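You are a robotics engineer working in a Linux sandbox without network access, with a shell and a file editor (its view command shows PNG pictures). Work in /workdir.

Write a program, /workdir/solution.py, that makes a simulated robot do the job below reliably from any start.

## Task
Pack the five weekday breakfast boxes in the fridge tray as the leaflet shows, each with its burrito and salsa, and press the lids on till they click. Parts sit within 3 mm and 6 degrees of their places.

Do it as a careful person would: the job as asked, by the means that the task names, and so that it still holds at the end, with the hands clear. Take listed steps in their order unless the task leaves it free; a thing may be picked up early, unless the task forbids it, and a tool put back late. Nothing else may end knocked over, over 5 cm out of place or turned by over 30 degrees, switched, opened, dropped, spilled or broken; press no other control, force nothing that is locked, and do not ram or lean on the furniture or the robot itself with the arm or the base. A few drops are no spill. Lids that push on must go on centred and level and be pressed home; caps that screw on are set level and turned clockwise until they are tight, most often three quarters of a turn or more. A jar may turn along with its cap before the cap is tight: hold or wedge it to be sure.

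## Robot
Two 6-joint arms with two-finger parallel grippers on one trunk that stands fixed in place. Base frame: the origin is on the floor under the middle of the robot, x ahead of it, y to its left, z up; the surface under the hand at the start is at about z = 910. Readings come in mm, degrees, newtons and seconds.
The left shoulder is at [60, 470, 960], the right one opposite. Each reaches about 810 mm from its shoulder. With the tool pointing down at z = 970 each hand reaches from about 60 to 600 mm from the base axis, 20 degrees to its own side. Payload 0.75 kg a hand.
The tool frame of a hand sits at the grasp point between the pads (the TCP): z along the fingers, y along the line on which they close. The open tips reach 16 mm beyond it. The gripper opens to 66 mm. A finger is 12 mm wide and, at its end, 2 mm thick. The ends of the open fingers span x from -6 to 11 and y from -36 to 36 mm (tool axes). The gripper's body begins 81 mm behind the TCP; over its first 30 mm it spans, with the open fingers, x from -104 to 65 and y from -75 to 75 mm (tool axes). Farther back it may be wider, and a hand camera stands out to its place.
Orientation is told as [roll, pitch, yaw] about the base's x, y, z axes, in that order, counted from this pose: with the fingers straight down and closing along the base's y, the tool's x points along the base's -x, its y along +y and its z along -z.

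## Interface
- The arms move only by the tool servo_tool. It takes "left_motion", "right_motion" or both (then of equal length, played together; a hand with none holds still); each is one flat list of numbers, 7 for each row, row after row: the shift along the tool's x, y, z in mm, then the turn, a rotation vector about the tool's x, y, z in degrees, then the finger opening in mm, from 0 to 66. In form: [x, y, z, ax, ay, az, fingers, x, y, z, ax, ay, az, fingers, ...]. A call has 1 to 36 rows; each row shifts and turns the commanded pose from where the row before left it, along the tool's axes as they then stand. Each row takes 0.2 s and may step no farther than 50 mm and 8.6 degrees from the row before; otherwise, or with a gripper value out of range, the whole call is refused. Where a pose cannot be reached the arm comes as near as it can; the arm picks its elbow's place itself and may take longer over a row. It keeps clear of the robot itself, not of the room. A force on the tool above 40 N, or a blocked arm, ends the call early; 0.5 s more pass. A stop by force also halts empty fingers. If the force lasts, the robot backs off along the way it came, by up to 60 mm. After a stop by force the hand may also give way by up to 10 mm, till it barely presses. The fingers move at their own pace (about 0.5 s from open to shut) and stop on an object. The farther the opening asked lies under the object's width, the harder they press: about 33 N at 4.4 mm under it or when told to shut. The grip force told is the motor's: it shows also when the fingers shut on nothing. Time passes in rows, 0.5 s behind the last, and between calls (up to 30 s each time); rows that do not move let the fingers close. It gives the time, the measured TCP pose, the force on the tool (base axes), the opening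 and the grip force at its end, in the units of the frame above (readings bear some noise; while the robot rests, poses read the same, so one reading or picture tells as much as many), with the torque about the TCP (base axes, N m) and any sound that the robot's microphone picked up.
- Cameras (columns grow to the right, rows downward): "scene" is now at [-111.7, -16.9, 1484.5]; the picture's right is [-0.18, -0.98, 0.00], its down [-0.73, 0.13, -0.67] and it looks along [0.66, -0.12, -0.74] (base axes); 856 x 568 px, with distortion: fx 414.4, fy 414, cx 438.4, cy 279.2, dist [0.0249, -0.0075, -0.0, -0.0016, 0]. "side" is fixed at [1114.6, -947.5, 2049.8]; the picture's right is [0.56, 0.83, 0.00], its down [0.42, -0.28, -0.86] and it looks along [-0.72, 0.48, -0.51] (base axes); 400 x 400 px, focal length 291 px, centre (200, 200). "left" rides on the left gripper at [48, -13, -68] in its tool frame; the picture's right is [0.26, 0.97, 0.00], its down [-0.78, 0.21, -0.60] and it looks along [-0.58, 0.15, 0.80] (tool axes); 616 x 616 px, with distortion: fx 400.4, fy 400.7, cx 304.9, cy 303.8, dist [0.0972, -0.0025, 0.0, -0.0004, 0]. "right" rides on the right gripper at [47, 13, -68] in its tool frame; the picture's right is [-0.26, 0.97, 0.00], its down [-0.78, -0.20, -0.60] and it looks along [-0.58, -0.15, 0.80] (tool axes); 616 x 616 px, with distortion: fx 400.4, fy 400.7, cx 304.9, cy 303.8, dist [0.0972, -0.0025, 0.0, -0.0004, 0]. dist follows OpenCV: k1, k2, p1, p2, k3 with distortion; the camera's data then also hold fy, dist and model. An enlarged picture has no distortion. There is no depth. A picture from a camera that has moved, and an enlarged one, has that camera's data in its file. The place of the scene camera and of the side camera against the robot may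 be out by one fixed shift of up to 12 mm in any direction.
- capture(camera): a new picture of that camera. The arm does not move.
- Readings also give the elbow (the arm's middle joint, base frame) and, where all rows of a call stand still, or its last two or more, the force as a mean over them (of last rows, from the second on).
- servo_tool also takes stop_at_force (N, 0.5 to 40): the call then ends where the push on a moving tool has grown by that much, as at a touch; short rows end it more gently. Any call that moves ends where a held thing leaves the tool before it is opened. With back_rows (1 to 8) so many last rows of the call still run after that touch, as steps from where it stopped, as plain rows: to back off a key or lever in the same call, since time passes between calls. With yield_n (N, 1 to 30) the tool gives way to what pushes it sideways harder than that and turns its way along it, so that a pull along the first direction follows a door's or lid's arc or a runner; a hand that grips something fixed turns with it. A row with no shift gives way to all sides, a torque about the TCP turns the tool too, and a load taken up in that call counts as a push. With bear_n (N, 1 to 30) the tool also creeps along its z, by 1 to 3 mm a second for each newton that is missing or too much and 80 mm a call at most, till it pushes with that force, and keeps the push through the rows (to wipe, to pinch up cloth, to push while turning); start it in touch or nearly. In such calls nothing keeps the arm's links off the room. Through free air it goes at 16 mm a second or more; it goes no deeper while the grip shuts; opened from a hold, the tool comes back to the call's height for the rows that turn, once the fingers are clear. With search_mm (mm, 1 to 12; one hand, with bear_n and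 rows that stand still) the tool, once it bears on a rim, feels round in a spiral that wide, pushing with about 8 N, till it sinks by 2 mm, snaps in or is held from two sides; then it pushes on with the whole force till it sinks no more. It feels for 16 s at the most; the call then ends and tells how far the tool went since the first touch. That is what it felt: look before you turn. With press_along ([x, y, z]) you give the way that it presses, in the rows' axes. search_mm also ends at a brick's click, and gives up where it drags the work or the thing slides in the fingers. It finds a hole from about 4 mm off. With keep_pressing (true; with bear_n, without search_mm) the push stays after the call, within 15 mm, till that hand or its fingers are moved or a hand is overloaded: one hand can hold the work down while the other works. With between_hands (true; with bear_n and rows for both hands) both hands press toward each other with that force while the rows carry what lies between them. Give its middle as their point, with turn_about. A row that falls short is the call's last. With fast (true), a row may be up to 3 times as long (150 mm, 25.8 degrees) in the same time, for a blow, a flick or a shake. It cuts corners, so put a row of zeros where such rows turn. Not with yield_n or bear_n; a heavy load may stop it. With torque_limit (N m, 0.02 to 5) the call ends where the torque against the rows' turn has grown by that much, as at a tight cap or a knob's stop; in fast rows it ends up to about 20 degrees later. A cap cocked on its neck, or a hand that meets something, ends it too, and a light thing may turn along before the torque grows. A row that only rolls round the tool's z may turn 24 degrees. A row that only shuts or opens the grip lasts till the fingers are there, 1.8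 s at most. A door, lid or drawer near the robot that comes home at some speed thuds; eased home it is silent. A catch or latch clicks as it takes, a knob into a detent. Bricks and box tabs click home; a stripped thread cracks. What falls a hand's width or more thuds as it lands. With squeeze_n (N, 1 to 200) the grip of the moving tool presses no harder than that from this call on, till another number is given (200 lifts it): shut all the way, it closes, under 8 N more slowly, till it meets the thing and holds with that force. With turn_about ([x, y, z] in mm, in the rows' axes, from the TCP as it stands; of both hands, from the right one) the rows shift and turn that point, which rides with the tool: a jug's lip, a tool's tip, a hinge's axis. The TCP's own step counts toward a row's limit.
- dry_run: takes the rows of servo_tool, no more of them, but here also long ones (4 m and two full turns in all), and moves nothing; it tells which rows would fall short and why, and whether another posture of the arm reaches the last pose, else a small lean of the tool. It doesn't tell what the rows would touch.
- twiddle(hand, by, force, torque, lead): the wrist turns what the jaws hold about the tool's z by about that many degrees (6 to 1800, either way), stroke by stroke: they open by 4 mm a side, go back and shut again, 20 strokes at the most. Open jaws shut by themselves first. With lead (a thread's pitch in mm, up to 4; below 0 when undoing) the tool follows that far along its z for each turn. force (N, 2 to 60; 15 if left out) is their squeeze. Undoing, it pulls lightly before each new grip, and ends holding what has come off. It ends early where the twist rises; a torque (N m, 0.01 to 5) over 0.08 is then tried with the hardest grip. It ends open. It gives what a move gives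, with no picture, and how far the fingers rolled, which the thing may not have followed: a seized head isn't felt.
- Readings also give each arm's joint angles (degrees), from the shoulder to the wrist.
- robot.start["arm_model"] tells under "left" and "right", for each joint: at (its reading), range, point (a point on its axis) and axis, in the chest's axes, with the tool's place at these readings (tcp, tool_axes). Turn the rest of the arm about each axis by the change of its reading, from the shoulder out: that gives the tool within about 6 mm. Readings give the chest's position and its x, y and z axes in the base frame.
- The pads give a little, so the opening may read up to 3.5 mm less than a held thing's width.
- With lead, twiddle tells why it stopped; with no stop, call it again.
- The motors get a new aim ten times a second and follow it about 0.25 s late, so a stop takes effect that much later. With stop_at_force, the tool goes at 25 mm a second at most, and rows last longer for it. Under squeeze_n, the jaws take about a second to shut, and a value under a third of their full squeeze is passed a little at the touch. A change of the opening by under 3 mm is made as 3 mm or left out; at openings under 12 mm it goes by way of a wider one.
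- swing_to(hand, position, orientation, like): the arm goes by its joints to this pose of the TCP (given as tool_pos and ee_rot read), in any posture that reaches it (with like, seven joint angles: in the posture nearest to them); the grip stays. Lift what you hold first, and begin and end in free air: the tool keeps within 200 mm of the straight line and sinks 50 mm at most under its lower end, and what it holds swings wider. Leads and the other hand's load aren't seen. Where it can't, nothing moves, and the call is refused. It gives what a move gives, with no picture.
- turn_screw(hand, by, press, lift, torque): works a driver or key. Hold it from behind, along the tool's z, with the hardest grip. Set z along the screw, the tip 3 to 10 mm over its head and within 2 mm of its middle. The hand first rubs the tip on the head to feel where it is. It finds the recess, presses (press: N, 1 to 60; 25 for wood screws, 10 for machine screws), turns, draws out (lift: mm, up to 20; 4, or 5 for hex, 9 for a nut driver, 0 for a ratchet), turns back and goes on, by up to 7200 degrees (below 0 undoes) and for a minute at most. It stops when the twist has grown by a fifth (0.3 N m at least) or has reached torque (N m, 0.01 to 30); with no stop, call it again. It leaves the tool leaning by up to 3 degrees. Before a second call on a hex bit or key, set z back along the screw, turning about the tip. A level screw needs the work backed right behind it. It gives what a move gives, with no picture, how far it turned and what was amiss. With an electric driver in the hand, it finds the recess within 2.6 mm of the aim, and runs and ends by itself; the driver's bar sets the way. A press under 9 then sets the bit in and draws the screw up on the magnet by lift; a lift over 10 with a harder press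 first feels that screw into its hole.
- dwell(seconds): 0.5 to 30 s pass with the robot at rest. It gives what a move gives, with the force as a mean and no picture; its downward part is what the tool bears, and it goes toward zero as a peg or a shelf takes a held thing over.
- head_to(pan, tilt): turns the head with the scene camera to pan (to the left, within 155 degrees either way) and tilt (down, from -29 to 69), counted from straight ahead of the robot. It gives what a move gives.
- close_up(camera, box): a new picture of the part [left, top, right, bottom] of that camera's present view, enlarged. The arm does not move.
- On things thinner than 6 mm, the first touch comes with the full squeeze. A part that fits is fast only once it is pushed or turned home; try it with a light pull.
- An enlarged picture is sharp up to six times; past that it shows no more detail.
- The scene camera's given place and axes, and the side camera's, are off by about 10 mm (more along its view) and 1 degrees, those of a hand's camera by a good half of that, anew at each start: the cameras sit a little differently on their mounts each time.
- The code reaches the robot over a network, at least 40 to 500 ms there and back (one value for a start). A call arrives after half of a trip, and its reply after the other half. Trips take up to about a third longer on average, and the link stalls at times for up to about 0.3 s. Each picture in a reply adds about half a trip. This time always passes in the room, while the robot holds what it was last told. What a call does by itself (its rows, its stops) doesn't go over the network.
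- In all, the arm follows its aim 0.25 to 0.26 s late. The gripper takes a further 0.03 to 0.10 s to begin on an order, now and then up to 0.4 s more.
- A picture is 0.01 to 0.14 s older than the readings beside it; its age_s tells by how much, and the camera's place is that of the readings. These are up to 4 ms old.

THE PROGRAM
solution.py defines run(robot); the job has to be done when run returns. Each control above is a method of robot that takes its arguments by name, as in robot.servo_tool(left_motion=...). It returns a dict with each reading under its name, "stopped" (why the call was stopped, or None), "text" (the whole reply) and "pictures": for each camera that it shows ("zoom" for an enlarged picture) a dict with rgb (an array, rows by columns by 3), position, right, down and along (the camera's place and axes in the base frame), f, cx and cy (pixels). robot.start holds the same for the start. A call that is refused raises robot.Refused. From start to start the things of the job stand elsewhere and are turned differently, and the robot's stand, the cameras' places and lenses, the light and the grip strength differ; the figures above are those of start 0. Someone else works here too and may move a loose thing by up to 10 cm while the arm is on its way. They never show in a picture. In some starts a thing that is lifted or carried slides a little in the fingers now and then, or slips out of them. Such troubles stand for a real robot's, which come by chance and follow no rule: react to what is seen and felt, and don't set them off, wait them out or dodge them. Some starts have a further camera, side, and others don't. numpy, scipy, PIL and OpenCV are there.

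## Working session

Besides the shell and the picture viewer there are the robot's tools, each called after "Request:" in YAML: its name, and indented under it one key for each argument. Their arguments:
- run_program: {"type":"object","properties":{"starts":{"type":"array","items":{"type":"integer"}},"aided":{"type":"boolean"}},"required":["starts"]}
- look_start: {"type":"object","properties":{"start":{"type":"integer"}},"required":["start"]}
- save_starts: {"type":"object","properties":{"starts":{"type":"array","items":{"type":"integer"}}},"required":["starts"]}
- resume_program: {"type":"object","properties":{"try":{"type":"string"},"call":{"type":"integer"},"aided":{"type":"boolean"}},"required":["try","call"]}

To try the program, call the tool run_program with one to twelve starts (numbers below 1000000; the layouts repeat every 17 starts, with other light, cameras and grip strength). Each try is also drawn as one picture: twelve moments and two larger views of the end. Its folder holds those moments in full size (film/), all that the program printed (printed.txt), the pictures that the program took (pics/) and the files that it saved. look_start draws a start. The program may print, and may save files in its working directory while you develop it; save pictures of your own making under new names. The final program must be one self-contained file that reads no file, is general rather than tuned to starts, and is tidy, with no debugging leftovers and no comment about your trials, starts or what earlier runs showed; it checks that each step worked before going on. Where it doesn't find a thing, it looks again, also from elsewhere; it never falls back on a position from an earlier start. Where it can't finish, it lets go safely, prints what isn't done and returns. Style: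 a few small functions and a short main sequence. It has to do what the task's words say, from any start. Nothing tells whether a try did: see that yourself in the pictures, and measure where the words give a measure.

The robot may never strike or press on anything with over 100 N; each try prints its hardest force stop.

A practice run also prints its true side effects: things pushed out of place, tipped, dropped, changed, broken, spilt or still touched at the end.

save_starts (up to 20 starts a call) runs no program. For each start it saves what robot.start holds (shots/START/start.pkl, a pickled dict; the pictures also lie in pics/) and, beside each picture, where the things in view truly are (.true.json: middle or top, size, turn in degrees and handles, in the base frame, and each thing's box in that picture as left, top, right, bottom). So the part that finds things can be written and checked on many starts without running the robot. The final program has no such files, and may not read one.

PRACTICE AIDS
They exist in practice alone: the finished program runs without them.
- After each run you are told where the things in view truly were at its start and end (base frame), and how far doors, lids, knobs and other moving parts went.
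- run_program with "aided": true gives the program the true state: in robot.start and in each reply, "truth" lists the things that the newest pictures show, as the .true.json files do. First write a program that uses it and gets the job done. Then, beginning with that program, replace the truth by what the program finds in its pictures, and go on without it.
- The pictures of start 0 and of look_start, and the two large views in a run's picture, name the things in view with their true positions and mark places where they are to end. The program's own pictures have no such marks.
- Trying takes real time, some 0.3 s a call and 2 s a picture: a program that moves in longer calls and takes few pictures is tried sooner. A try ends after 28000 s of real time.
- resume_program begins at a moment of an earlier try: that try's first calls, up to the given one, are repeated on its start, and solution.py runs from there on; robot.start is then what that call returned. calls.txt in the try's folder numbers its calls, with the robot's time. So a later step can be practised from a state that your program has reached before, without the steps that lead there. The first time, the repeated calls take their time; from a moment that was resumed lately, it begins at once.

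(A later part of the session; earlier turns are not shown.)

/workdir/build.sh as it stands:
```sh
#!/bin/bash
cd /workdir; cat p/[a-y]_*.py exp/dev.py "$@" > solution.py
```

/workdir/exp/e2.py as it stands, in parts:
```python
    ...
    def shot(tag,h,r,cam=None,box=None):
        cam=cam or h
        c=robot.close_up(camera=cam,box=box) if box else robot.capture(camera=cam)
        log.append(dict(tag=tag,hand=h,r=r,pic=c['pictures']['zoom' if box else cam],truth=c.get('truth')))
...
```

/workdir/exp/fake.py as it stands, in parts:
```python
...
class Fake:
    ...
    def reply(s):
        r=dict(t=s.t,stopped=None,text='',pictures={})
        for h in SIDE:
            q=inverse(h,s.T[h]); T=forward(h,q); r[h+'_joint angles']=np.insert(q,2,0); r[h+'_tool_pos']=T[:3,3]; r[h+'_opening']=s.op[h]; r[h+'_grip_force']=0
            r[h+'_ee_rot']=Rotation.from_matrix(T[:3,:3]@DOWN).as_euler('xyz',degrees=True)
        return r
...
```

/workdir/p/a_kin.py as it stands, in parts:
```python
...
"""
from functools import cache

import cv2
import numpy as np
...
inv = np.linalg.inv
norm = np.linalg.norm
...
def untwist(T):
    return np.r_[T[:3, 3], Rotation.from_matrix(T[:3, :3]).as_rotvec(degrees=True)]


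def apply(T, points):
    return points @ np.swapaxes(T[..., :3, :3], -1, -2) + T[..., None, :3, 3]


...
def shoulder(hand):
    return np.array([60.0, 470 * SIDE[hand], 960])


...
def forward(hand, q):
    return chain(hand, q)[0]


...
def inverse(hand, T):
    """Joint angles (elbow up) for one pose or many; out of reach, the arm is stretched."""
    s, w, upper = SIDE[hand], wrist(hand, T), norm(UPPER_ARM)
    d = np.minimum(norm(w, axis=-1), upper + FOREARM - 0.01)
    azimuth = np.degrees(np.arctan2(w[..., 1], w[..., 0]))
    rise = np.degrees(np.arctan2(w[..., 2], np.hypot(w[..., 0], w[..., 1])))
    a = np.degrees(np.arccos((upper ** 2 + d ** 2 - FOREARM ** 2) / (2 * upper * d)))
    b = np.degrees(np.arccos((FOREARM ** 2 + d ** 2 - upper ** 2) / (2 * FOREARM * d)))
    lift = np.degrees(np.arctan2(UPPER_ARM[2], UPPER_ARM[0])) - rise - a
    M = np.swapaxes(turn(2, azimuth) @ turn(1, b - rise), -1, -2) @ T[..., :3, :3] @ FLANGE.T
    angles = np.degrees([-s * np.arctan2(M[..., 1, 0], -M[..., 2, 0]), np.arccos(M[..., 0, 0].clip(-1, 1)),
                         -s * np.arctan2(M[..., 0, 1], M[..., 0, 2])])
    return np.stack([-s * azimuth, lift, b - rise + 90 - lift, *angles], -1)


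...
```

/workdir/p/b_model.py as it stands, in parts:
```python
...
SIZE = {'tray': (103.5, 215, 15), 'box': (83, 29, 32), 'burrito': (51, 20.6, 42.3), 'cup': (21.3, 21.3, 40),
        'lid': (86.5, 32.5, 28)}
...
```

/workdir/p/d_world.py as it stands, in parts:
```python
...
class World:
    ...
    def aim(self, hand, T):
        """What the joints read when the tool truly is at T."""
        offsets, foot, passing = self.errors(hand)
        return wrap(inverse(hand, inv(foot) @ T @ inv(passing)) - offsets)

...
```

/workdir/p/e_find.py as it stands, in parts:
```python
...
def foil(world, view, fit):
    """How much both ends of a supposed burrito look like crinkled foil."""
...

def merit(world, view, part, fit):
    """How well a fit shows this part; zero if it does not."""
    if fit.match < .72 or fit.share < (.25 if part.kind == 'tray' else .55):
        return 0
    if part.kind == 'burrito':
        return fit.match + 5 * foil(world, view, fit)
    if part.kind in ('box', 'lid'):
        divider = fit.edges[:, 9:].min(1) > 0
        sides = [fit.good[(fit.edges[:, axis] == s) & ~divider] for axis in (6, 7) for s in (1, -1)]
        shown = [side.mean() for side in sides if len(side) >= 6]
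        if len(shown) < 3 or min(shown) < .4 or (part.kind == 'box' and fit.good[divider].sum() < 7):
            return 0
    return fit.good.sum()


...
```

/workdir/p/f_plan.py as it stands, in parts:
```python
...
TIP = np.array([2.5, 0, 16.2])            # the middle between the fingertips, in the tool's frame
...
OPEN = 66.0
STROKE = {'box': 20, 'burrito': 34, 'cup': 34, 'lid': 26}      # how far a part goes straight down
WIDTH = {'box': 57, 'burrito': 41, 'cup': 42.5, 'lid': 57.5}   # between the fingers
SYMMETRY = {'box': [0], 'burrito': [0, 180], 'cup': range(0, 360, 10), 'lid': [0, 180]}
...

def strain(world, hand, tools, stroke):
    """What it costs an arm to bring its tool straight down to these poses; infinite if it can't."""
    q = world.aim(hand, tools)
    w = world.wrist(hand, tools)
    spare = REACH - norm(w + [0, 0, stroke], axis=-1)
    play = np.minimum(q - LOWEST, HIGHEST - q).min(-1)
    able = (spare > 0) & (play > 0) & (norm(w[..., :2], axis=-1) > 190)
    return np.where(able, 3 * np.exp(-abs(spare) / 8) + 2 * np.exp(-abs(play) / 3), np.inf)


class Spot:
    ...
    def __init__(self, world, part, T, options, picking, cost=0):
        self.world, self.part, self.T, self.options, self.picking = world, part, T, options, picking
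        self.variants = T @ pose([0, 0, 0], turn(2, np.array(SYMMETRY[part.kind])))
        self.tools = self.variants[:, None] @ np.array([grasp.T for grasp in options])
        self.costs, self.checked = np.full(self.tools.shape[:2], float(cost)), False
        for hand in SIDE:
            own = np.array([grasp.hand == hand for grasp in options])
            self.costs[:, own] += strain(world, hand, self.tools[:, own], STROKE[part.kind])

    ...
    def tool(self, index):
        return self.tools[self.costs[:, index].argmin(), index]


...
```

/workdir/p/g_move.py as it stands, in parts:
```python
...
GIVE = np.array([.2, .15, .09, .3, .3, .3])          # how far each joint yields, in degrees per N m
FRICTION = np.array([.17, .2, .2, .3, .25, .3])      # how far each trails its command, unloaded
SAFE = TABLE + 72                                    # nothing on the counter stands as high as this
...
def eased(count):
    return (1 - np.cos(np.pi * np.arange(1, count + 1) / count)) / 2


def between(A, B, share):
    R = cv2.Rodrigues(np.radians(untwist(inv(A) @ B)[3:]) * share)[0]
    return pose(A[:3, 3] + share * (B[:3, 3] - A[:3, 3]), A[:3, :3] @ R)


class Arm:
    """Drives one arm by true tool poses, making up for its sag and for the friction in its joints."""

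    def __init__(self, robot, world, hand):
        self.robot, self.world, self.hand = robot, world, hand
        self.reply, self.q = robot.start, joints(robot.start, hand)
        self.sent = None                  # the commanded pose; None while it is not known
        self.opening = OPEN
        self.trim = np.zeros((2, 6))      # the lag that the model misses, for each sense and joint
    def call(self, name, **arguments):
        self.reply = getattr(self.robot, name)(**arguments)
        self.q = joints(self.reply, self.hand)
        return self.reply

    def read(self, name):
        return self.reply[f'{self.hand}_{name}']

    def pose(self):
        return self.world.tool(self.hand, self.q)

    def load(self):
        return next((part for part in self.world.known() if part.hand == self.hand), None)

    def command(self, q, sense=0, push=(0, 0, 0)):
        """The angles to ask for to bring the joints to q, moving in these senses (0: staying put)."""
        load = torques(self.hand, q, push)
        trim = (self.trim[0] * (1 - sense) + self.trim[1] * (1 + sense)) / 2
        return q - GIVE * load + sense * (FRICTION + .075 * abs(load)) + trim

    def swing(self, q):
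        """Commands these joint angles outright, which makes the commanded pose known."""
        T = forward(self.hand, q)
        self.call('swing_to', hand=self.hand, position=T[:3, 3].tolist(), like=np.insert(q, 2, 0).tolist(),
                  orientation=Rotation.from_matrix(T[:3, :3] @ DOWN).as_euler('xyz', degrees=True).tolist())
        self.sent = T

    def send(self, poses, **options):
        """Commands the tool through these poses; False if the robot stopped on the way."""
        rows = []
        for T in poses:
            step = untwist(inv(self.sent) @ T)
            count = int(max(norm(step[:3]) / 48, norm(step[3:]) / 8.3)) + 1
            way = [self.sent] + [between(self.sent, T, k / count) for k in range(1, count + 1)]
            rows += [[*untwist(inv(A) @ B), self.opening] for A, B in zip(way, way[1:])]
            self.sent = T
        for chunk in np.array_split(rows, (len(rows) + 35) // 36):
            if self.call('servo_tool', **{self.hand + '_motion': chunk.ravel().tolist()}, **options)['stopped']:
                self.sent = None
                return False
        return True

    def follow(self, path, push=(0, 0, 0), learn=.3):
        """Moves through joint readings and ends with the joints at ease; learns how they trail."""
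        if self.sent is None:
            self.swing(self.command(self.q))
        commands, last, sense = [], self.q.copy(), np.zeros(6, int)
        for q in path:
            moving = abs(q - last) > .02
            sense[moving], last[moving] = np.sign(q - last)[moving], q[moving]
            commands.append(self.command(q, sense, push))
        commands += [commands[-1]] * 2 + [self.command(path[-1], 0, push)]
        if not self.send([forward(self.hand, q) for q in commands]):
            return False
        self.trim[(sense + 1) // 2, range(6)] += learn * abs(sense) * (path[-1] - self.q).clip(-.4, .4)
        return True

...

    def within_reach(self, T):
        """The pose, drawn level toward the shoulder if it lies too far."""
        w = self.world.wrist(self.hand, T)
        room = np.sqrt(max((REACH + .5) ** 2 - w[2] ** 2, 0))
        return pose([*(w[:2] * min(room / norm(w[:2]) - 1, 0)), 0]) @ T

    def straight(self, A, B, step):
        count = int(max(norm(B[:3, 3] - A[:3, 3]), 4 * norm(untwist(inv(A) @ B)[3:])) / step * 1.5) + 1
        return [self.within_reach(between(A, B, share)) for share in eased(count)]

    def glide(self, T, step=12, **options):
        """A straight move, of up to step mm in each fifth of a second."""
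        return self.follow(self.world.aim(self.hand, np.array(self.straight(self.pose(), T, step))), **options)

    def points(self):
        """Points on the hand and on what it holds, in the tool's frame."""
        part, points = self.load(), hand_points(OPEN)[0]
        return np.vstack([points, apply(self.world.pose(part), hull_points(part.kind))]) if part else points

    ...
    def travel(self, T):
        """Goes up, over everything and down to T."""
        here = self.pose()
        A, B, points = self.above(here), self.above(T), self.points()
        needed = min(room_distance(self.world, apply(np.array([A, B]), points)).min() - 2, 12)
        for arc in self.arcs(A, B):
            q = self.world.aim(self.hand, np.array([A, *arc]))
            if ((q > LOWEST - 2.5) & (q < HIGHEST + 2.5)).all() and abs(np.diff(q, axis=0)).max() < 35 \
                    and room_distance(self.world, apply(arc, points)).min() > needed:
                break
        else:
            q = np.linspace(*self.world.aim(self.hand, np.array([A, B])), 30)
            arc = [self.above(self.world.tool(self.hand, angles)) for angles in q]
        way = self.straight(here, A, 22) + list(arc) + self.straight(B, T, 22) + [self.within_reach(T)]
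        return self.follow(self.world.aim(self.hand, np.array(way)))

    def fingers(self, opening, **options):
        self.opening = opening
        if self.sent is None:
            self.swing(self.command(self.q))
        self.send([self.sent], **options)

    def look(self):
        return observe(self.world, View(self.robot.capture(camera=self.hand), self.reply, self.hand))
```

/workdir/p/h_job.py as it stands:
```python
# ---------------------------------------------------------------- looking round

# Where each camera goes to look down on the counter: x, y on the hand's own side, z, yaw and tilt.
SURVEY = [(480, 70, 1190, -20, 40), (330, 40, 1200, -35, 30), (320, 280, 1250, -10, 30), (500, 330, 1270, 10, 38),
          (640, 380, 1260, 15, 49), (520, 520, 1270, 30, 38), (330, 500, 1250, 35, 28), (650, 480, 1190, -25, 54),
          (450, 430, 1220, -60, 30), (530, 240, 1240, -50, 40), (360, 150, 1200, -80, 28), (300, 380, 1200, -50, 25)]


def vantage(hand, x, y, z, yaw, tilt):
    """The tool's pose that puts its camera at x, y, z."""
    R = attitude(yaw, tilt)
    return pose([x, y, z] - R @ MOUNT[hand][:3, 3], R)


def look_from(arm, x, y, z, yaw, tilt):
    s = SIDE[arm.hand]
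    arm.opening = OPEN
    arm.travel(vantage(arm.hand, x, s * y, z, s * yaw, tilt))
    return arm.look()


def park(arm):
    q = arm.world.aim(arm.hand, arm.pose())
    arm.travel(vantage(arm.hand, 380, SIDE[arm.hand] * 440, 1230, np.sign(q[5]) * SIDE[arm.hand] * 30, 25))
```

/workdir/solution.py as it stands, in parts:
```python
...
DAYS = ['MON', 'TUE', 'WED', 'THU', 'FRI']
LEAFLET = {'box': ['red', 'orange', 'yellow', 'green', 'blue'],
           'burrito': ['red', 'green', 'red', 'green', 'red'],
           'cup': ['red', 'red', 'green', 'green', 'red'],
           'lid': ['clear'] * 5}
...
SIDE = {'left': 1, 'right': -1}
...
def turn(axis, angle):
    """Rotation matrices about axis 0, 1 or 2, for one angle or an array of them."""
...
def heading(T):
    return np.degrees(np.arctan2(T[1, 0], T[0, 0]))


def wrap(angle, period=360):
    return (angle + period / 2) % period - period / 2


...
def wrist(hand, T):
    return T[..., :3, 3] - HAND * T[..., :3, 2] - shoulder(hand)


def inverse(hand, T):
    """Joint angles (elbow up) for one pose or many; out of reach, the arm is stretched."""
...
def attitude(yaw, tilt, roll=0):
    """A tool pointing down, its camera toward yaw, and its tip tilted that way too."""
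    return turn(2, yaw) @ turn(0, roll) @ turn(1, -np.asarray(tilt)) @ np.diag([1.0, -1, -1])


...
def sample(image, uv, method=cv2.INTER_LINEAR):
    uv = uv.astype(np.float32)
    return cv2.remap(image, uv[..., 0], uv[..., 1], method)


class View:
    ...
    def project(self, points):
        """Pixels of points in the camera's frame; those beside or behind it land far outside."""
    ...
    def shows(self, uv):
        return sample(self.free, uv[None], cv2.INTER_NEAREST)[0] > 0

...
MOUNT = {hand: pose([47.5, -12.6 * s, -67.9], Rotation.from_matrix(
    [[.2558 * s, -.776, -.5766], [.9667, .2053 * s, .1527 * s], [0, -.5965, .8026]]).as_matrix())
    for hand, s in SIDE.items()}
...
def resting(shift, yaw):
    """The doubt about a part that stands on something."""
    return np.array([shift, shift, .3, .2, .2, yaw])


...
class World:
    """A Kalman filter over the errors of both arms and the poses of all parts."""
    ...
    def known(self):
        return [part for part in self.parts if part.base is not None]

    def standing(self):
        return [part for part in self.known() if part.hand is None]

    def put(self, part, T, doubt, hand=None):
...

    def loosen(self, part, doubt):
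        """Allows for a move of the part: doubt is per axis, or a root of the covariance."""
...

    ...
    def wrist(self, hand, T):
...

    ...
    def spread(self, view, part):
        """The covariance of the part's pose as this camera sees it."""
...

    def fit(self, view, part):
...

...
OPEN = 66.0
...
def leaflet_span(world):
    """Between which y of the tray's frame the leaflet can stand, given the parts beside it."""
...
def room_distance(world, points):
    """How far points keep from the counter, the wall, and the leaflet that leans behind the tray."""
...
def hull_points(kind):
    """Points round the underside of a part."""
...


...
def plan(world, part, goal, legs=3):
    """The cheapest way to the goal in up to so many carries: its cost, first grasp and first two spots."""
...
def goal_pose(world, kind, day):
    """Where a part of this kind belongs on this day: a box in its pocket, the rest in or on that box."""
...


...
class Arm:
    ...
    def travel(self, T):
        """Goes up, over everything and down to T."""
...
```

```bash
cd /workdir
python3 - <<'E'
s=open('/workdir/p/g_move.py').read()
a=s.index("    def follow(self"); b=s.index("    def within_reach(self")
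s=s[:a]+'''    def follow(self, path, learn=.2, push=(0, 0, 0)):
        """Moves through joint readings and ends with the joints at ease; learns how they trail."""
        commands, last, sense = [], self.q.copy(), np.zeros(6, int)
        for q in path:
            moving = abs(q - last) > .02
            sense[moving], last[moving] = np.sign(q - last)[moving], q[moving]
            commands.append(self.command(q, sense, push))
        self.send(commands + [commands[-1]] * 2 + [self.command(path[-1], 0, push)])
        self.trim[(sense + 1) // 2, range(6)] += learn * abs(sense) * (path[-1] - self.q).clip(-.4, .4)

    def probes(self):
        """The points, in the tool's frame, whose places matter most."""
        part = self.load()
        if part is None:
            return TIP + np.array([(0, 0, 0), (0, 35, 0), (0, -35, 0), (0, 0, 0)])
        length = SIZE[part.kind][0]
        return apply(self.world.pose(part), np.array([(length, 0, 0), (-length, 0, 0), (0, 30, 0), (0, -30, 0)]))

    def misses(self, q, T):
        """How far the probes lie, at joint readings q, from their places at T."""
        return apply(self.world.tool(self.hand, q), self.probes()) - apply(T, self.probes())

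    def levelled(self, T, height=0):
        """The joint readings once the shoulder alone has brought the tool to this height over T."""
        q, radius = self.q.copy(), norm((apply(T, self.probes()).mean(0) - shoulder(self.hand))[:2])
        for _ in range(4):
            q[1] += np.degrees((self.misses(q, T)[:, 2].mean() - height) / radius)
        return q

    def hover(self, T, height):
        """The pose to which the shoulder alone lifts the tool from T."""
        radius = norm((T[:3, 3] - shoulder(self.hand))[:2])
        return self.world.tool(self.hand, self.world.aim(self.hand, T) - [0, np.degrees(height / radius), 0, 0, 0, 0])

    def settle(self, T, tolerance=.8):
        """Sets the other joints so that the shoulder alone can lower the tool to T; gives the error left."""
        for attempt in range(8):
            q = self.levelled(T)
            miss = self.misses(q, T)
            error = norm(miss * [1, 1, .5], axis=1).max()
            if error < tolerance + .1 * attempt or attempt == 7:
                return error
            J = np.array([(self.misses(q + e, T) - miss).ravel() for e in np.eye(6)]).T
            self.follow([self.q + fewest_moves(J, miss.ravel(), self.world.aim(self.hand, T) - q)], .6)

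    def stroke(self, T, height=0, tolerance=np.inf):
        """Moves the shoulder alone to a height over T; gives the error in height that is left."""
        for attempt in range(5):
            way = self.levelled(T, height) - self.q
            self.follow(self.q + eased(int(abs(way[1]) / .7) + 1)[:, None] * way, .5 * (tolerance < np.inf))
            error = self.misses(self.q, T)[:, 2].mean() - height
            if abs(error) < tolerance + .3 * attempt:
                break
        return error

'''+s[b:]
a=s.index("    def send(self"); b=s.index("    def follow(self")
s=s[:a]+'''    def send(self, commands, **options):
        """Commands these joint angles one after the other (None: the same again)."""
        if self.sent is None:
            self.swing(self.command(self.q))
        rows = []
        for q in commands:
            T = self.sent if q is None else forward(self.hand, q)
            step = untwist(inv(self.sent) @ T)
            count = int(max(norm(step[:3]) / 48, norm(step[3:]) / 8.3)) + 1
            way = [self.sent] + [between(self.sent, T, k / count) for k in range(1, count + 1)]
            rows += [[*untwist(inv(A) @ B), self.opening] for A, B in zip(way, way[1:])]
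            self.sent = T
        for chunk in np.array_split(rows, (len(rows) + 35) // 36):
            if self.call('servo_tool', **{self.hand + '_motion': chunk.ravel().tolist()}, **options)['stopped']:
                self.sent = None
                raise Trouble(self.reply['stopped'])

'''+s[b:]
a=s.index("    def glide(self"); b=s.index("    def points(self")
s=s[:a]+s[b:]
s=s.replace('''        way = self.straight(here, A, 22) + list(arc) + self.straight(B, T, 22) + [self.within_reach(T)]
        return self.follow(self.world.aim(self.hand, np.array(way)))''','''        way = self.straight(here, A, 22) + list(arc) + self.straight(B, T, 22)
        self.trim *= .7
        self.follow(self.world.aim(self.hand, np.array(way)))''')
a=s.index("    def fingers(self"); b=s.index("    def look(self")
s=s[:a]+'''    def fingers(self, opening, **options):
        self.opening = opening
        self.send([None] * 2, **options)

'''+s[b:]
s=s.replace('''class Arm:''','''def fewest_moves(J, miss, exact):
    """Joint changes that undo a miss; each joint that moves brings an error of its own, so few do."""
    best = (np.inf,)
    for use in product((0, 1), (1,), *[(0, 1)] * 4):
        A = J * use
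        step = np.linalg.solve(A.T @ A + np.eye(6) / 2, exact * use / 2 - A.T @ miss)
        cost = norm(miss + J @ step) ** 2 + np.dot(use, [1.2, 0, 1.2, .4, .3, .2]) + norm(step - exact) ** 2 / 2
        if sum(use) > 1 and cost < best[0]:
            best = (cost, step * [1, 0, 1, 1, 1, 1])
    return best[1]


class Trouble(Exception):
    """A step did not go as planned."""


class Arm:''')
s=s.replace("FRICTION = np.array([.17, .2, .2, .3, .25, .3])  ","FRICTION = np.array([.15, .17, .12, .2, .17, .22])")
open('/workdir/p/g_move.py','w').write(s)
s=open('/workdir/p/a_kin.py').read()
s=s.replace("from functools import cache\n","from functools import cache\nfrom itertools import product\n")
open('/workdir/p/a_kin.py','w').write(s)
s=open('/workdir/p/f_plan.py').read()
s=s.replace("STROKE = {'box': 20, 'burrito': 34, 'cup': 34, 'lid': 26}      # how far a part goes straight down\n","")
s=s.replace('''def strain(world, hand, tools, stroke):
    """What it costs an arm to bring its tool straight down to these poses; infinite if it can't."""''','''def strain(world, hand, tools):
    """What it costs an arm to bring its tool to these poses; infinite if it can't."""''')
s=s.replace("norm(w + [0, 0, stroke], axis=-1)","norm(w, axis=-1)").replace("3 * np.exp(-abs(spare) / 8)","5 * np.exp(-abs(spare) / 12)").replace("self.tools[:, own], STROKE[part.kind])","self.tools[:, own])")
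open('/workdir/p/f_plan.py','w').write(s)
E
(timeout 550 python3 exp/plan_sim.py 1 2 3 5 6 7 8 9 > /tmp/ps1.txt &  timeout 550 python3 exp/plan_sim.py 10 11 12 13 14 15 16 > /tmp/ps2.txt; wait); cat /tmp/ps1.txt /tmp/ps2.txt
```

```text
1 26 FR[23] L-15/35>(507,26,90) R-45/35 TH[17] Lp-81/41 TU[15] Lp-31/35 MO[10] L0/28 STUCK box 3
2 -85 FR[22] L-15/35>(506,43,91) R-45/41 TH[22] L30/35>(507,0,91) R-30/35 TU[27] Lp81/35>(520,440,-60) L-60/35 WE[38] Lp-81/51>(440,440,0) Lp-81/46 MO[10] L0/35 
    FR[12] R0/20 TH[12] R0/28 WE[14] R0/41 TU[20] L-15/46 MO[13] L0/35 
    FR[10] R0/28 TH[10] R0/28 WE[10] R0/35 TU[11] R0/35 MO[11] R0/46 
    17
3 -74 FR[21] L15/35>(506,12,90) R-30/41 TH[21] L15/35>(506,12,90) R-30/35 WE[20] Lp-81/41 TU[17] L-45/35 MO[10] L0/35 
    FR[13] R0/20 TH[12] R0/28 WE[13] R0/41 TU[18] L-15/46 MO[13] L0/35 
    FR[10] R0/28 TH[10] R0/28 WE[10] R0/35 TU[11] R0/35 MO[12] R0/51 
    16
5 -57 FR[22] L15/28>(504,29,90) R-45/41 TH[22] L30/35>(504,-14,90) R-15/35 WE[34] Lp81/41>(440,440,0) Lp-81/41 TU[11] L-30/35 MO[10] L0/35 
    FR[12] R0/20 TH[12] R0/28 WE[13] R0/41 TU[16] L-8/41 MO[12] L0/35 
    FR[10] R0/28 TH[10] R0/28 WE[10] R0/35 TU[11] R0/41 MO[12] R0/51 
    12
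6 -88 FR[21] L15/41>(508,-1,89) R-30/35 TH[22] L30/35>(508,-1,89) R-30/35 WE[22] L45/46>(507,-44,89) R-15/35 TU[16] Lp-81/41 MO[10] L0/35 
    FR[12] R0/28 TH[13] R0/28 WE[13] R0/35 TU[31] L0/20>(440,440,60) L-15/46 MO[13] L0/41 
    FR[10] R0/28 TH[10] R0/28 WE[10] R0/35 TU[11] R0/35 MO[12] R0/46 
    17
7 -88 FR[22] L30/35>(512,-1,89) R-30/35 TH[22] L30/35>(512,-1,89) R-30/35 WE[29] L-60/35>(542,-2,-61) Rp-31/35 TU[13] L-60/35 MO[10] L-15/35 
    FR[12] R0/20 TH[12] R0/28 WE[13] R0/35 TU[21] L-15/46 MO[13] L0/41 
    FR[10] R0/28 TH[10] R0/28 WE[10] R0/35 TU[11] R0/35 MO[12] R0/46 
    11
8 37 FR[22] L30/41>(511,-6,90) R-30/35 TH[16] Lp-81/41 WE[28] Lp81/41>(360,440,-90) L-60/35 TU[15] Lp-81/28 MO[10] L0/28 
    FR[15] R-15/41 TH[14] R0/41 WE[15] L-8/41 TU[12] L0/35 MO[12] L0/20 
    FR[10] R0/28 TH[10] R0/35 WE[11] R0/41 TU[11] L0/35 MO[12] L0/51 
    9
9 -86 FR[23] L0/35>(518,43,90) R-45/46 TH[22] L45/35>(518,0,90) R-45/35 WE[37] Lp81/35>(440,440,150) L30/41>(518,0,90) R-45/35 TU[13] L-60/35 MO[10] L-15/35 
    FR[13] R0/20 TH[12] R0/28 WE[13] R0/41 TU[25] L-22/46 MO[13] L0/41 
    FR[10] R0/28 TH[10] R0/28 WE[10] R0/35 TU[11] R0/35 MO[12] R0/51 
    12
10 -74 FR[22] L-15/41>(506,12,90) R-30/35 TH[22] L15/35>(506,12,90) R-30/35 WE[26] Lp81/35>(506,-31,90) R-15/35 TU[12] L-45/35 MO[10] L0/35 
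    FR[12] R0/20 TH[12] R0/28 WE[13] R0/41 TU[28] L0/20>(440,440,60) L-8/46 MO[13] L0/35 
    FR[10] R0/28 TH[10] R0/28 WE[10] R0/35 TU[11] R0/35 MO[12] R0/51 
    16
11 -74 FR[21] L30/41>(506,-31,90) R-15/35 TH[21] L30/41>(506,-31,90) R-15/35 WE[22] L0/35>(506,12,90) R-30/35 TU[13] R-60/35 STUCK box 11
12 40 FR[21] L30/35>(507,-4,91) R-30/35 TH[16] Lp-81/41 WE[28] Lp81/41>(504,168,-89) L-30/35 TU[10] L0/35 MO[10] L0/28 
    FR[13] R0/28 TH[14] R-8/41 WE[14] L-8/41 TU[14] L-8/20 MO[12] L0/20 
    FR[10] R0/28 TH[10] R0/35 WE[11] R0/41 TU[10] L0/35 MO[11] L0/46 
    10
13 58 FR[22] L15/35>(507,14,91) R-45/41 TH[16] Lp-81/41 WE[30] Lp81/41>(520,440,90) L-15/35 TU[19] Lp-81/20 MO[10] L0/28 
    FR[13] R0/28 TH[15] R0/46 WE[13] L0/41 TU[13] L0/28 MO[12] L0/20 
    FR[10] R0/35 TH[10] R0/35 WE[11] L0/35 TU[11] L0/41 MO[12] L0/51 
    9
14 -74 FR[23] L-15/41>(506,12,90) R-30/35 TH[22] L15/35>(506,12,90) R-30/35 WE[22] Lp-81/41 TU[12] L-45/35 MO[10] L0/35 
    FR[12] R0/20 TH[12] R0/35 WE[18] R-8/28 TU[27] R0/28>(350,-80,90) L-8/46 MO[13] L0/35 
    FR[10] R0/28 TH[10] R0/28 WE[10] R0/35 TU[11] R0/35 MO[12] R0/51 
    18
15 -82 FR[23] L-15/35>(516,47,90) R-45/41 TH[22] L30/35>(516,4,90) R-45/35 TU[28] Lp81/41>(600,440,-60) L-60/35 MO[10] L-15/35 STUCK box 11
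16 -74 FR[22] L15/35>(506,12,90) R-30/35 TH[21] L30/41>(506,-31,90) R-15/35 WE[28] L-45/35>(536,12,-60) Rp-31/41 TU[12] L-45/35 MO[10] L0/35 
    FR[12] R0/20 TH[13] R0/28 WE[13] R0/41 TU[17] L-8/46 MO[13] L0/35 
    FR[10] R0/28 TH[10] R0/28 WE[10] R0/35 TU[11] R0/35 MO[12] R0/51 
    15
```

```bash
cd /workdir
python3 - <<'E'
s=open('/workdir/p/h_job.py').read()
a=s.index("def park(arm)")
s=s[:a]+'''def park(arm):
    """Takes the hand to its own side, out of the other's way."""
    s = SIDE[arm.hand]
    if s * arm.pose()[1, 3] < 380 or arm.pose()[2, 3] < 1100:
        arm.travel(vantage(arm.hand, 380, s * 440, 1230, -np.sign(arm.q[5]) * s * 30, 25))


def take_turn(arms, hand):
    for other in arms.values():
        if other.hand != hand:
            park(other)
    return arms[hand]


def inspect(arm, T, height=230):
    """Looks down on a place from about this height, with as little a turn of the arm as will do."""
    world, hand = arm.world, arm.hand
    yaw, tilt, back = np.meshgrid(np.arange(-180, 180, 10), np.arange(15, 56, 5), np.arange(0, 161, 40))
    R = attitude(yaw.ravel(), tilt.ravel())
    toward = (shoulder(hand) - T[:3, 3]) * [1, 1, 0]
    eye = T[:3, 3] + [0, 0, height] + back.reshape(-1, 1) * toward / norm(toward)
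    tools = pose(eye - R @ MOUNT[hand][:3, 3], R)
    seen = apply(inv(tools @ MOUNT[hand]), T[None, :3, 3])[:, 0]
    astray = norm(seen[:, :2] / seen[:, 2:] - [0, .2], axis=1)
    cost = strain(world, hand, tools) + 12 * astray + back.ravel() / 30
    cost += abs(world.aim(hand, tools) - arm.q).max(1) / 25
    cost[room_distance(world, apply(tools, arm.points())).min(1) < 12] = np.inf
    arm.travel(tools[cost.argmin()])
    return arm.look()


def survey(arms, wanted):
    """Looks round with both hands until the wanted parts are found; False if some stay missing."""
    for views in (SURVEY[:7], SURVEY[7:]):
        for hand in SIDE:
            for view in views:
                if all(part.base is not None for part in wanted):
                    return True
                look_from(take_turn(arms, hand), *view)
    return all(part.base is not None for part in wanted)


# ---------------------------------------------------------------- picking and placing

HOVER = 45
SQUEEZE = {'box': 25, 'burrito': 6, 'cup': 12, 'lid': 15}


def offset(kind, A, B):
    """How far apart two poses of a part are: level distance, height, turn and tilt."""
    D = inv(B) @ A
    period = {'box': 360, 'cup': 1e-6}.get(kind, 180)
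    return norm(D[:2, 3]), D[2, 3], abs(wrap(heading(D), period)), np.degrees(norm(D[:2, 2]))


def vagueness(arm, part):
    """The standard error of the part's place against this hand."""
    x, y, *_, yaw = np.diag(arm.world.spread(arm, part))
    return np.sqrt(x + y + yaw * (part.kind != 'cup') * np.radians(SIZE[part.kind][0]) ** 2)


def slipping(world, part, doubt):
    """The root of a covariance for a held part that may slide and turn about the fingertips."""
    back = inv(world.pose(part)) @ pose(TIP)
    R, arm = back[:3, :3], np.radians(np.cross(back[:3, 3], np.eye(3)).T)
    return np.block([[R, arm @ R], [0 * R, R]]) * doubt


def approach(arm, part, grip):
    """Hovers over a part and measures it anew; someone may have moved it meanwhile."""
    world, expected = arm.world, arm.world.pose(part)
    arm.travel(arm.hover(expected @ grip, HOVER))
    world.loosen(part, resting(3, 2))
    arm.look()
    if part.base is not None and vagueness(arm, part) > 1.2:
        inspect(arm, world.pose(part), 200)
        if part.base is not None:
            arm.travel(arm.hover(expected @ grip, HOVER))
            arm.look()
    if part.base is None:
        inspect(arm, expected, 280)
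        raise Trouble(f'the {part} has moved')
    shift, _, turned, _ = offset(part.kind, world.pose(part), expected)
    if shift > 6 or turned > 5:
        raise Trouble(f'the {part} has moved')
    return (pose(world.pose(part)[:3, 3] - expected[:3, 3]) @ expected if part.kind == 'cup' else world.pose(part)) @ grip


def holds(arm, grasp):
    return abs(arm.read('opening') - grasp.width + 1) < 6 if grasp.width > 10 else True


def pick(arm, part, grasp, tool):
    world = arm.world
    arm.opening = grasp.opening
    T = approach(arm, part, inv(world.pose(part)) @ tool)
    arm.settle(T)
    if arm.stroke(T, 0, 1.2) > 4:
        raise Trouble(f'the fingers did not get down at the {part}')
    arm.fingers(0, squeeze_n=SQUEEZE[part.kind] if grasp.width > 10 else 200)
    if not holds(arm, grasp):
        raise Trouble(f'the fingers missed the {part}')
    world.put(part, inv(arm.pose()) @ world.pose(part), np.zeros(6), arm.hand)
    world.loosen(part, slipping(world, part, [.7, 1.5, .7, 1.5, 1.5, 1.5]))
    arm.stroke(T, HOVER)
    check_load(arm, part, grasp)


def check_load(arm, part, grasp):
    """Measures how the part sits in the fingers."""
    arm.world.loosen(part, slipping(arm.world, part, [1, .2, 1, .3, 2, .3]))
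    if part not in arm.look() or not holds(arm, grasp):
        raise Trouble(f'the {part} has slipped')


def place(arm, part, grasp, target):
    """Sets the held part down; target() tells where, by the newest pictures."""
    world = arm.world

    def tool():
        held = world.pose(part)
        turns = target() @ pose([0, 0, 0], turn(2, np.arange(0, 360, {'box': 360, 'cup': 1}.get(part.kind, 180))))
        tools = turns @ inv(held)
        return tools[(tools[:, :3, :3] * aimed[:3, :3]).sum((1, 2)).argmax()]

    aimed = target.tool
    arm.travel(arm.hover(tool(), HOVER))
    check_load(arm, part, grasp)
    arm.settle(tool())
    arm.stroke(tool(), 8)
    arm.look()
    T = tool()
    arm.settle(T, 1)
    left = arm.stroke(T, -1.5, 2)
    dlog('   placed',left,perr(arm,T))
    down = arm.pose() @ world.pose(part)
    arm.fingers(min(grasp.width + 5, OPEN) if part.kind in ('burrito','cup') else grasp.opening)
    world.put(part, pose([*down[:2, 3], target()[2, 3]], turn(2, heading(down))), resting(1.5, 1.5) + [0, 0, .7, .5, .5, 0])
    arm.stroke(T, HOVER)
    arm.opening = OPEN
    arm.stroke(T, 2 * HOVER)
    arm.look()


def carry(arms, part, day):
    """Takes a part to its place, by way of other places if no one grasp will do."""
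    world = arms['left'].world
    for _ in range(4):
        goal = goal_pose(world, part.kind, day)
        _, grasp, start, spot = plan(world, part, goal)
        index, final = start.options.index(grasp), spot.T is goal
        target = (lambda: goal_pose(world, part.kind, day)) if final else (lambda: spot.T)
        target.tool = spot.tool(index)
        arm = take_turn(arms, grasp.hand)
        dlog('CARRY',part,DAYS[day],desc(grasp),'final' if final else spot.T[:3,3])
        pick(arm, part, grasp, start.tool(index))
        place(arm, part, grasp, target)
        dlog('   result',np.array(offset(part.kind, world.pose(part), target())))
        if final:
            part.day = day
            return


def pack(arms, kind):
    world = arms['left'].world
    for _ in range(12):
        for day in range(4, -1, -1):
            if any(part.kind == kind and part.day == day for part in world.parts):
                continue
            parts = [p for p in world.standing() if (p.kind, p.hue, p.day) == (kind, LEAFLET[kind][day], None)]
            costs = [plan(world, part, goal_pose(world, kind, day))[0] for part in parts]
            if min(costs, default=np.inf) < np.inf:
                break
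        else:
            return
        try:
            carry(arms, parts[np.argmin(costs)], day)
        except Trouble as trouble:
            dlog('TROUBLE',trouble)
            if any(arm.load() for arm in arms.values()): raise
'''
open('/workdir/p/h_job.py','w').write(s)

s=open('/workdir/p/e_find.py').read()
s=s.replace('''    if part.kind == 'burrito':
        return fit.match + 5 * foil(world, view, fit)
''','''    if part.kind == 'burrito':
        return fit.match + 5 * foil(world, view, fit)
    if part.kind == 'lid' and saturation(view, fit) > .3:
        return 0
''')
s=s.replace('''def merit(''','''def saturation(view, fit):
    """How strongly coloured the inside of a supposed lid is."""
    uv = view.project(apply(fit.T, hull_points('lid') * [.8, .6, 0] + [0, 0, 14]))
    rgb = sample(view.rgb, uv[None, view.shows(uv)])[0] + 5
    return np.median(1 - rgb.min(1) / rgb.max(1))


def merit(''')
open('/workdir/p/e_find.py','w').write(s)
E
cat > exp/dev.py <<'E'


import pickle as _pk, time as _tm
_LOG=open('log.txt','w'); _N=[0]; _T0=_tm.time()
def dlog(*a): print(*a,file=_LOG,flush=True)
np.set_printoptions(precision=1,suppress=True,linewidth=200)
def snapshot(w): return dict(x=w.x.copy(),P=w.P.astype(np.float32),parts=[(p.base,p.hand,p.day) for p in w.parts],last_q=dict(w.last_q),leaflet=w.leaflet)
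_call=Arm.call
def _dcall(self,name,**a):
    r=_call(self,name,**a); _N[0]+=1
    extra=[l for l in r['text'].split('\n') if l and not l.startswith(('t:','left','right','chest','head'))]
    if r.get('stopped') or (extra and name!='capture'): dlog('   !',_N[0],name,r.get('stopped'),extra)
    return r
Arm.call=_dcall
_look=Arm.look
def _dlook(self,*a,**k):
    t=_tm.process_time(); p=self.load(); before=p and self.world.pose(p); known=self.world.known(); f=_look(self,*a,**k); now=self.world.known()
    dlog('  look',_N[0],self.hand[0],'t=%.0f'%self.reply['t'],' '.join('%s%s:%.2f/%d'%(p.hue[0],p.kind[:3],x.match,x.seen) for p,x in f.items()),
         *(['held',untwist(inv(before)@self.world.pose(p)),'op',self.read('opening')] if p and p.hand else []),*['+'+str(q) for q in now if q not in known],*['LOST '+str(q) for q in known if q not in now]); return f
Arm.look=_dlook
_View=View
class View(_View):
    def __init__(self,shot,reply,hand):
        _View.__init__(self,shot,reply,hand); _N[0]+=1; p=self.lens
        pic=dict(p); pic['rgb']=cv2.imencode('.png',p['rgb'])[1]
        with open('looks.pkl','ab') as f: _pk.dump(dict(n=_N[0],hand=hand,pic=pic,reply=reply,truth=shot.get('truth'),world=snapshot(_W[0])),f)
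_W=[None]; _winit=World.__init__
def _dinit(self): _winit(self); _W[0]=self
World.__init__=_dinit
def perr(arm,T):
    A=arm.pose(); return np.r_[apply(A,TIP[None])[0]-apply(T,TIP[None])[0],untwist(inv(T)@A)[3:]]
_settle=Arm.settle
def _dsettle(self,T,*a,**k):
    n=_N[0]; r=_settle(self,T,*a,**k); dlog('   settle',_N[0],'%.1f'%r,'n',_N[0]-n,'d=%.0f'%norm(self.world.wrist(self.hand,T))); return r
Arm.settle=_dsettle
_stroke=Arm.stroke
def _dstroke(self,T,h=0,*a,**k):
    n=_N[0]; r=_stroke(self,T,h,*a,**k)
    if h<20: dlog('   stroke',_N[0],h,'%.1f'%r,'n',_N[0]-n,self.misses(self.levelled(T),T)[:2].ravel(),'F',self.read('ft_force'))
    return r
Arm.stroke=_dstroke
_fingers=Arm.fingers
def _dfingers(self,o,**k):
    n=self.reply['t']; r=_fingers(self,o,**k); dlog('   fingers',_N[0],o,'->',self.read('opening'),self.read('grip_force'),'%.1fs'%(self.reply['t']-n)); return r
Arm.fingers=_dfingers
def desc(g):
    t=np.degrees(np.arctan2(np.hypot(*g.T[:2,2]),-g.T[2,2]))*np.sign(g.T[2,0]+1e-9); tip=apply(g.T,TIP[None])[0]
    return f"{g.hand[0].upper()}{'p' if g.width<10 else ''}{tip[0]:.0f}/{t:.0f}"
def show(w):
    for p in w.parts: dlog(' ',p,'?' if p.base is None else '%.1f %.1f %.1f %.1f'%(*w.pose(p)[:3,3],heading(w.pose(p))),p.hand or '',p.day)
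E
cat > exp/e7.py <<'E'
def run(robot):
    world=World(); arms={h:Arm(robot,world,h) for h in SIDE}
    try:
        for arm in arms.values():
            T=vantage(arm.hand,380,SIDE[arm.hand]*440,1230,SIDE[arm.hand]*30,25); arm.swing(inverse(arm.hand,T)); arm.look()
        survey(arms,world.parts); world.leaflet=leaflet_span(world); show(world)
        for kind in ('box','burrito','cup'): pack(arms,kind)
        for arm in arms.values(): park(arm)
    except Trouble as e: print('stop',e)
    finally:
        show(world); _pk.dump(snapshot(world),open('world.pkl','wb')); print(round(_tm.time()-_T0))
E
./build.sh exp/e7.py; python3 -c "
import os; os.chdir('/tmp'); exec(open('/workdir/solution.py').read())"; python3 -m pyflakes solution.py 2>&1 | head
```

```text
python3.13: No module named pyflakes
```

Request:
run_program:
  starts: [0]
  aided: true

```text
start 0: the program crashed; ended at 781 s after 277 calls; force stops 0; side effects: week box4 is still touched; picture: runs/016_start0/film.png
truly, at the start (base frame, mm): fridge tray middle [546.0, -74.0, 918.0], turned -90.0 degrees; breakfast box middle [434.0, 292.0, 926.0], turned -178.0 degrees; red-taped burrito middle [359.0, 158.0, 931.0], turned -98.0 degrees; salsa cup middle [329.0, -268.0, 930.0], turned 153.0 degrees; breakfast box middle [620.0, 261.0, 926.0], turned 177.0 degrees; green-taped burrito middle [371.0, -130.0, 931.0], turned -91.0 degrees; salsa cup middle [367.0, -193.0, 930.0], turned -77.0 degrees; breakfast box middle [734.0, 276.0, 926.0], turned 9.0 degrees; red-taped burrito middle [352.0, 0.0, 931.0], turned -92.0 degrees; salsa cup middle [402.0, -268.0, 930.0], turned -170.0 degrees; breakfast box middle [337.0, 303.0, 926.0], turned 171.0 degrees; green-taped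 burrito middle [362.0, 75.0, 931.0], turned -95.0 degrees; salsa cup middle [286.0, -386.0, 930.0], turned 150.0 degrees; breakfast box middle [520.0, 285.0, 926.0], turned 179.0 degrees; red-taped burrito middle [364.0, -71.0, 931.0], turned -89.0 degrees; salsa cup middle [403.0, -345.0, 930.0], turned 102.0 degrees
truly, at the end (base frame, mm): fridge tray middle [547.0, -73.0, 918.0], turned -90.0 degrees; breakfast box middle [557.0, 97.0, 932.0], turned -90.0 degrees; red-taped burrito middle [359.0, 158.0, 931.0], turned -98.0 degrees; salsa cup middle [329.0, -268.0, 930.0], turned 153.0 degrees; breakfast box middle [557.0, 12.0, 932.0], turned -89.0 degrees; green-taped burrito middle [371.0, -130.0, 931.0], turned -91.0 degrees; salsa cup middle [367.0, -193.0, 930.0], turned -77.0 degrees; breakfast box middle [557.0, -72.0, 932.0], turned -90.0 degrees; red-taped burrito middle [575.0, -244.0, 1029.0], turned -88.0 degrees; salsa cup middle [402.0, -268.0, 930.0], turned -170.0 degrees; breakfast box middle [557.0, -158.0, 932.0], turned -90.0 degrees; green-taped burrito middle [362.0, 75.0, 931.0], turned -95.0 degrees; salsa cup middle [286.0, -386.0, 930.0], turned 150.0 degrees; breakfast box middle [553.0, -243.0, 1018.0], turned -89.0 degrees; red-taped burrito middle [364.0, -71.0, 931.0], turned -89.0 degrees; salsa cup middle [403.0, -345.0, 930.0], turned 102.0 degrees
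1002
Traceback (most recent call last):
  File "solution.py", line 1335, in run
    for kind in ('box','burrito','cup'): pack(arms,kind)
                                         ~~~~^^^^^^^^^^^
  File "solution.py", line 1275, in pack
    carry(arms, parts[np.argmin(costs)], day)
    ~~~~~^^^^^^^^^^^^^^^^^^^^^^^^^^^^^^^^^^^^
  File "solution.py", line 1256, in carry
    dlog('   result',np.array(offset(part.kind, world.pose(part), target())))
                                                ~~~~~~~~~~^^^^^^
  File "solution.py", line 408, in pose
    return part.base @ twist(self.x[part.index])
           ~~~~~~~~~~^~~~~~~~~~~~~~~~~~~~~~~~~~~
ValueError: matmul: Input operand 0 does not have enough dimensions (has 0, gufunc core with signature (n?,k),(k,m?)->(n?,m?) requires 1)
```

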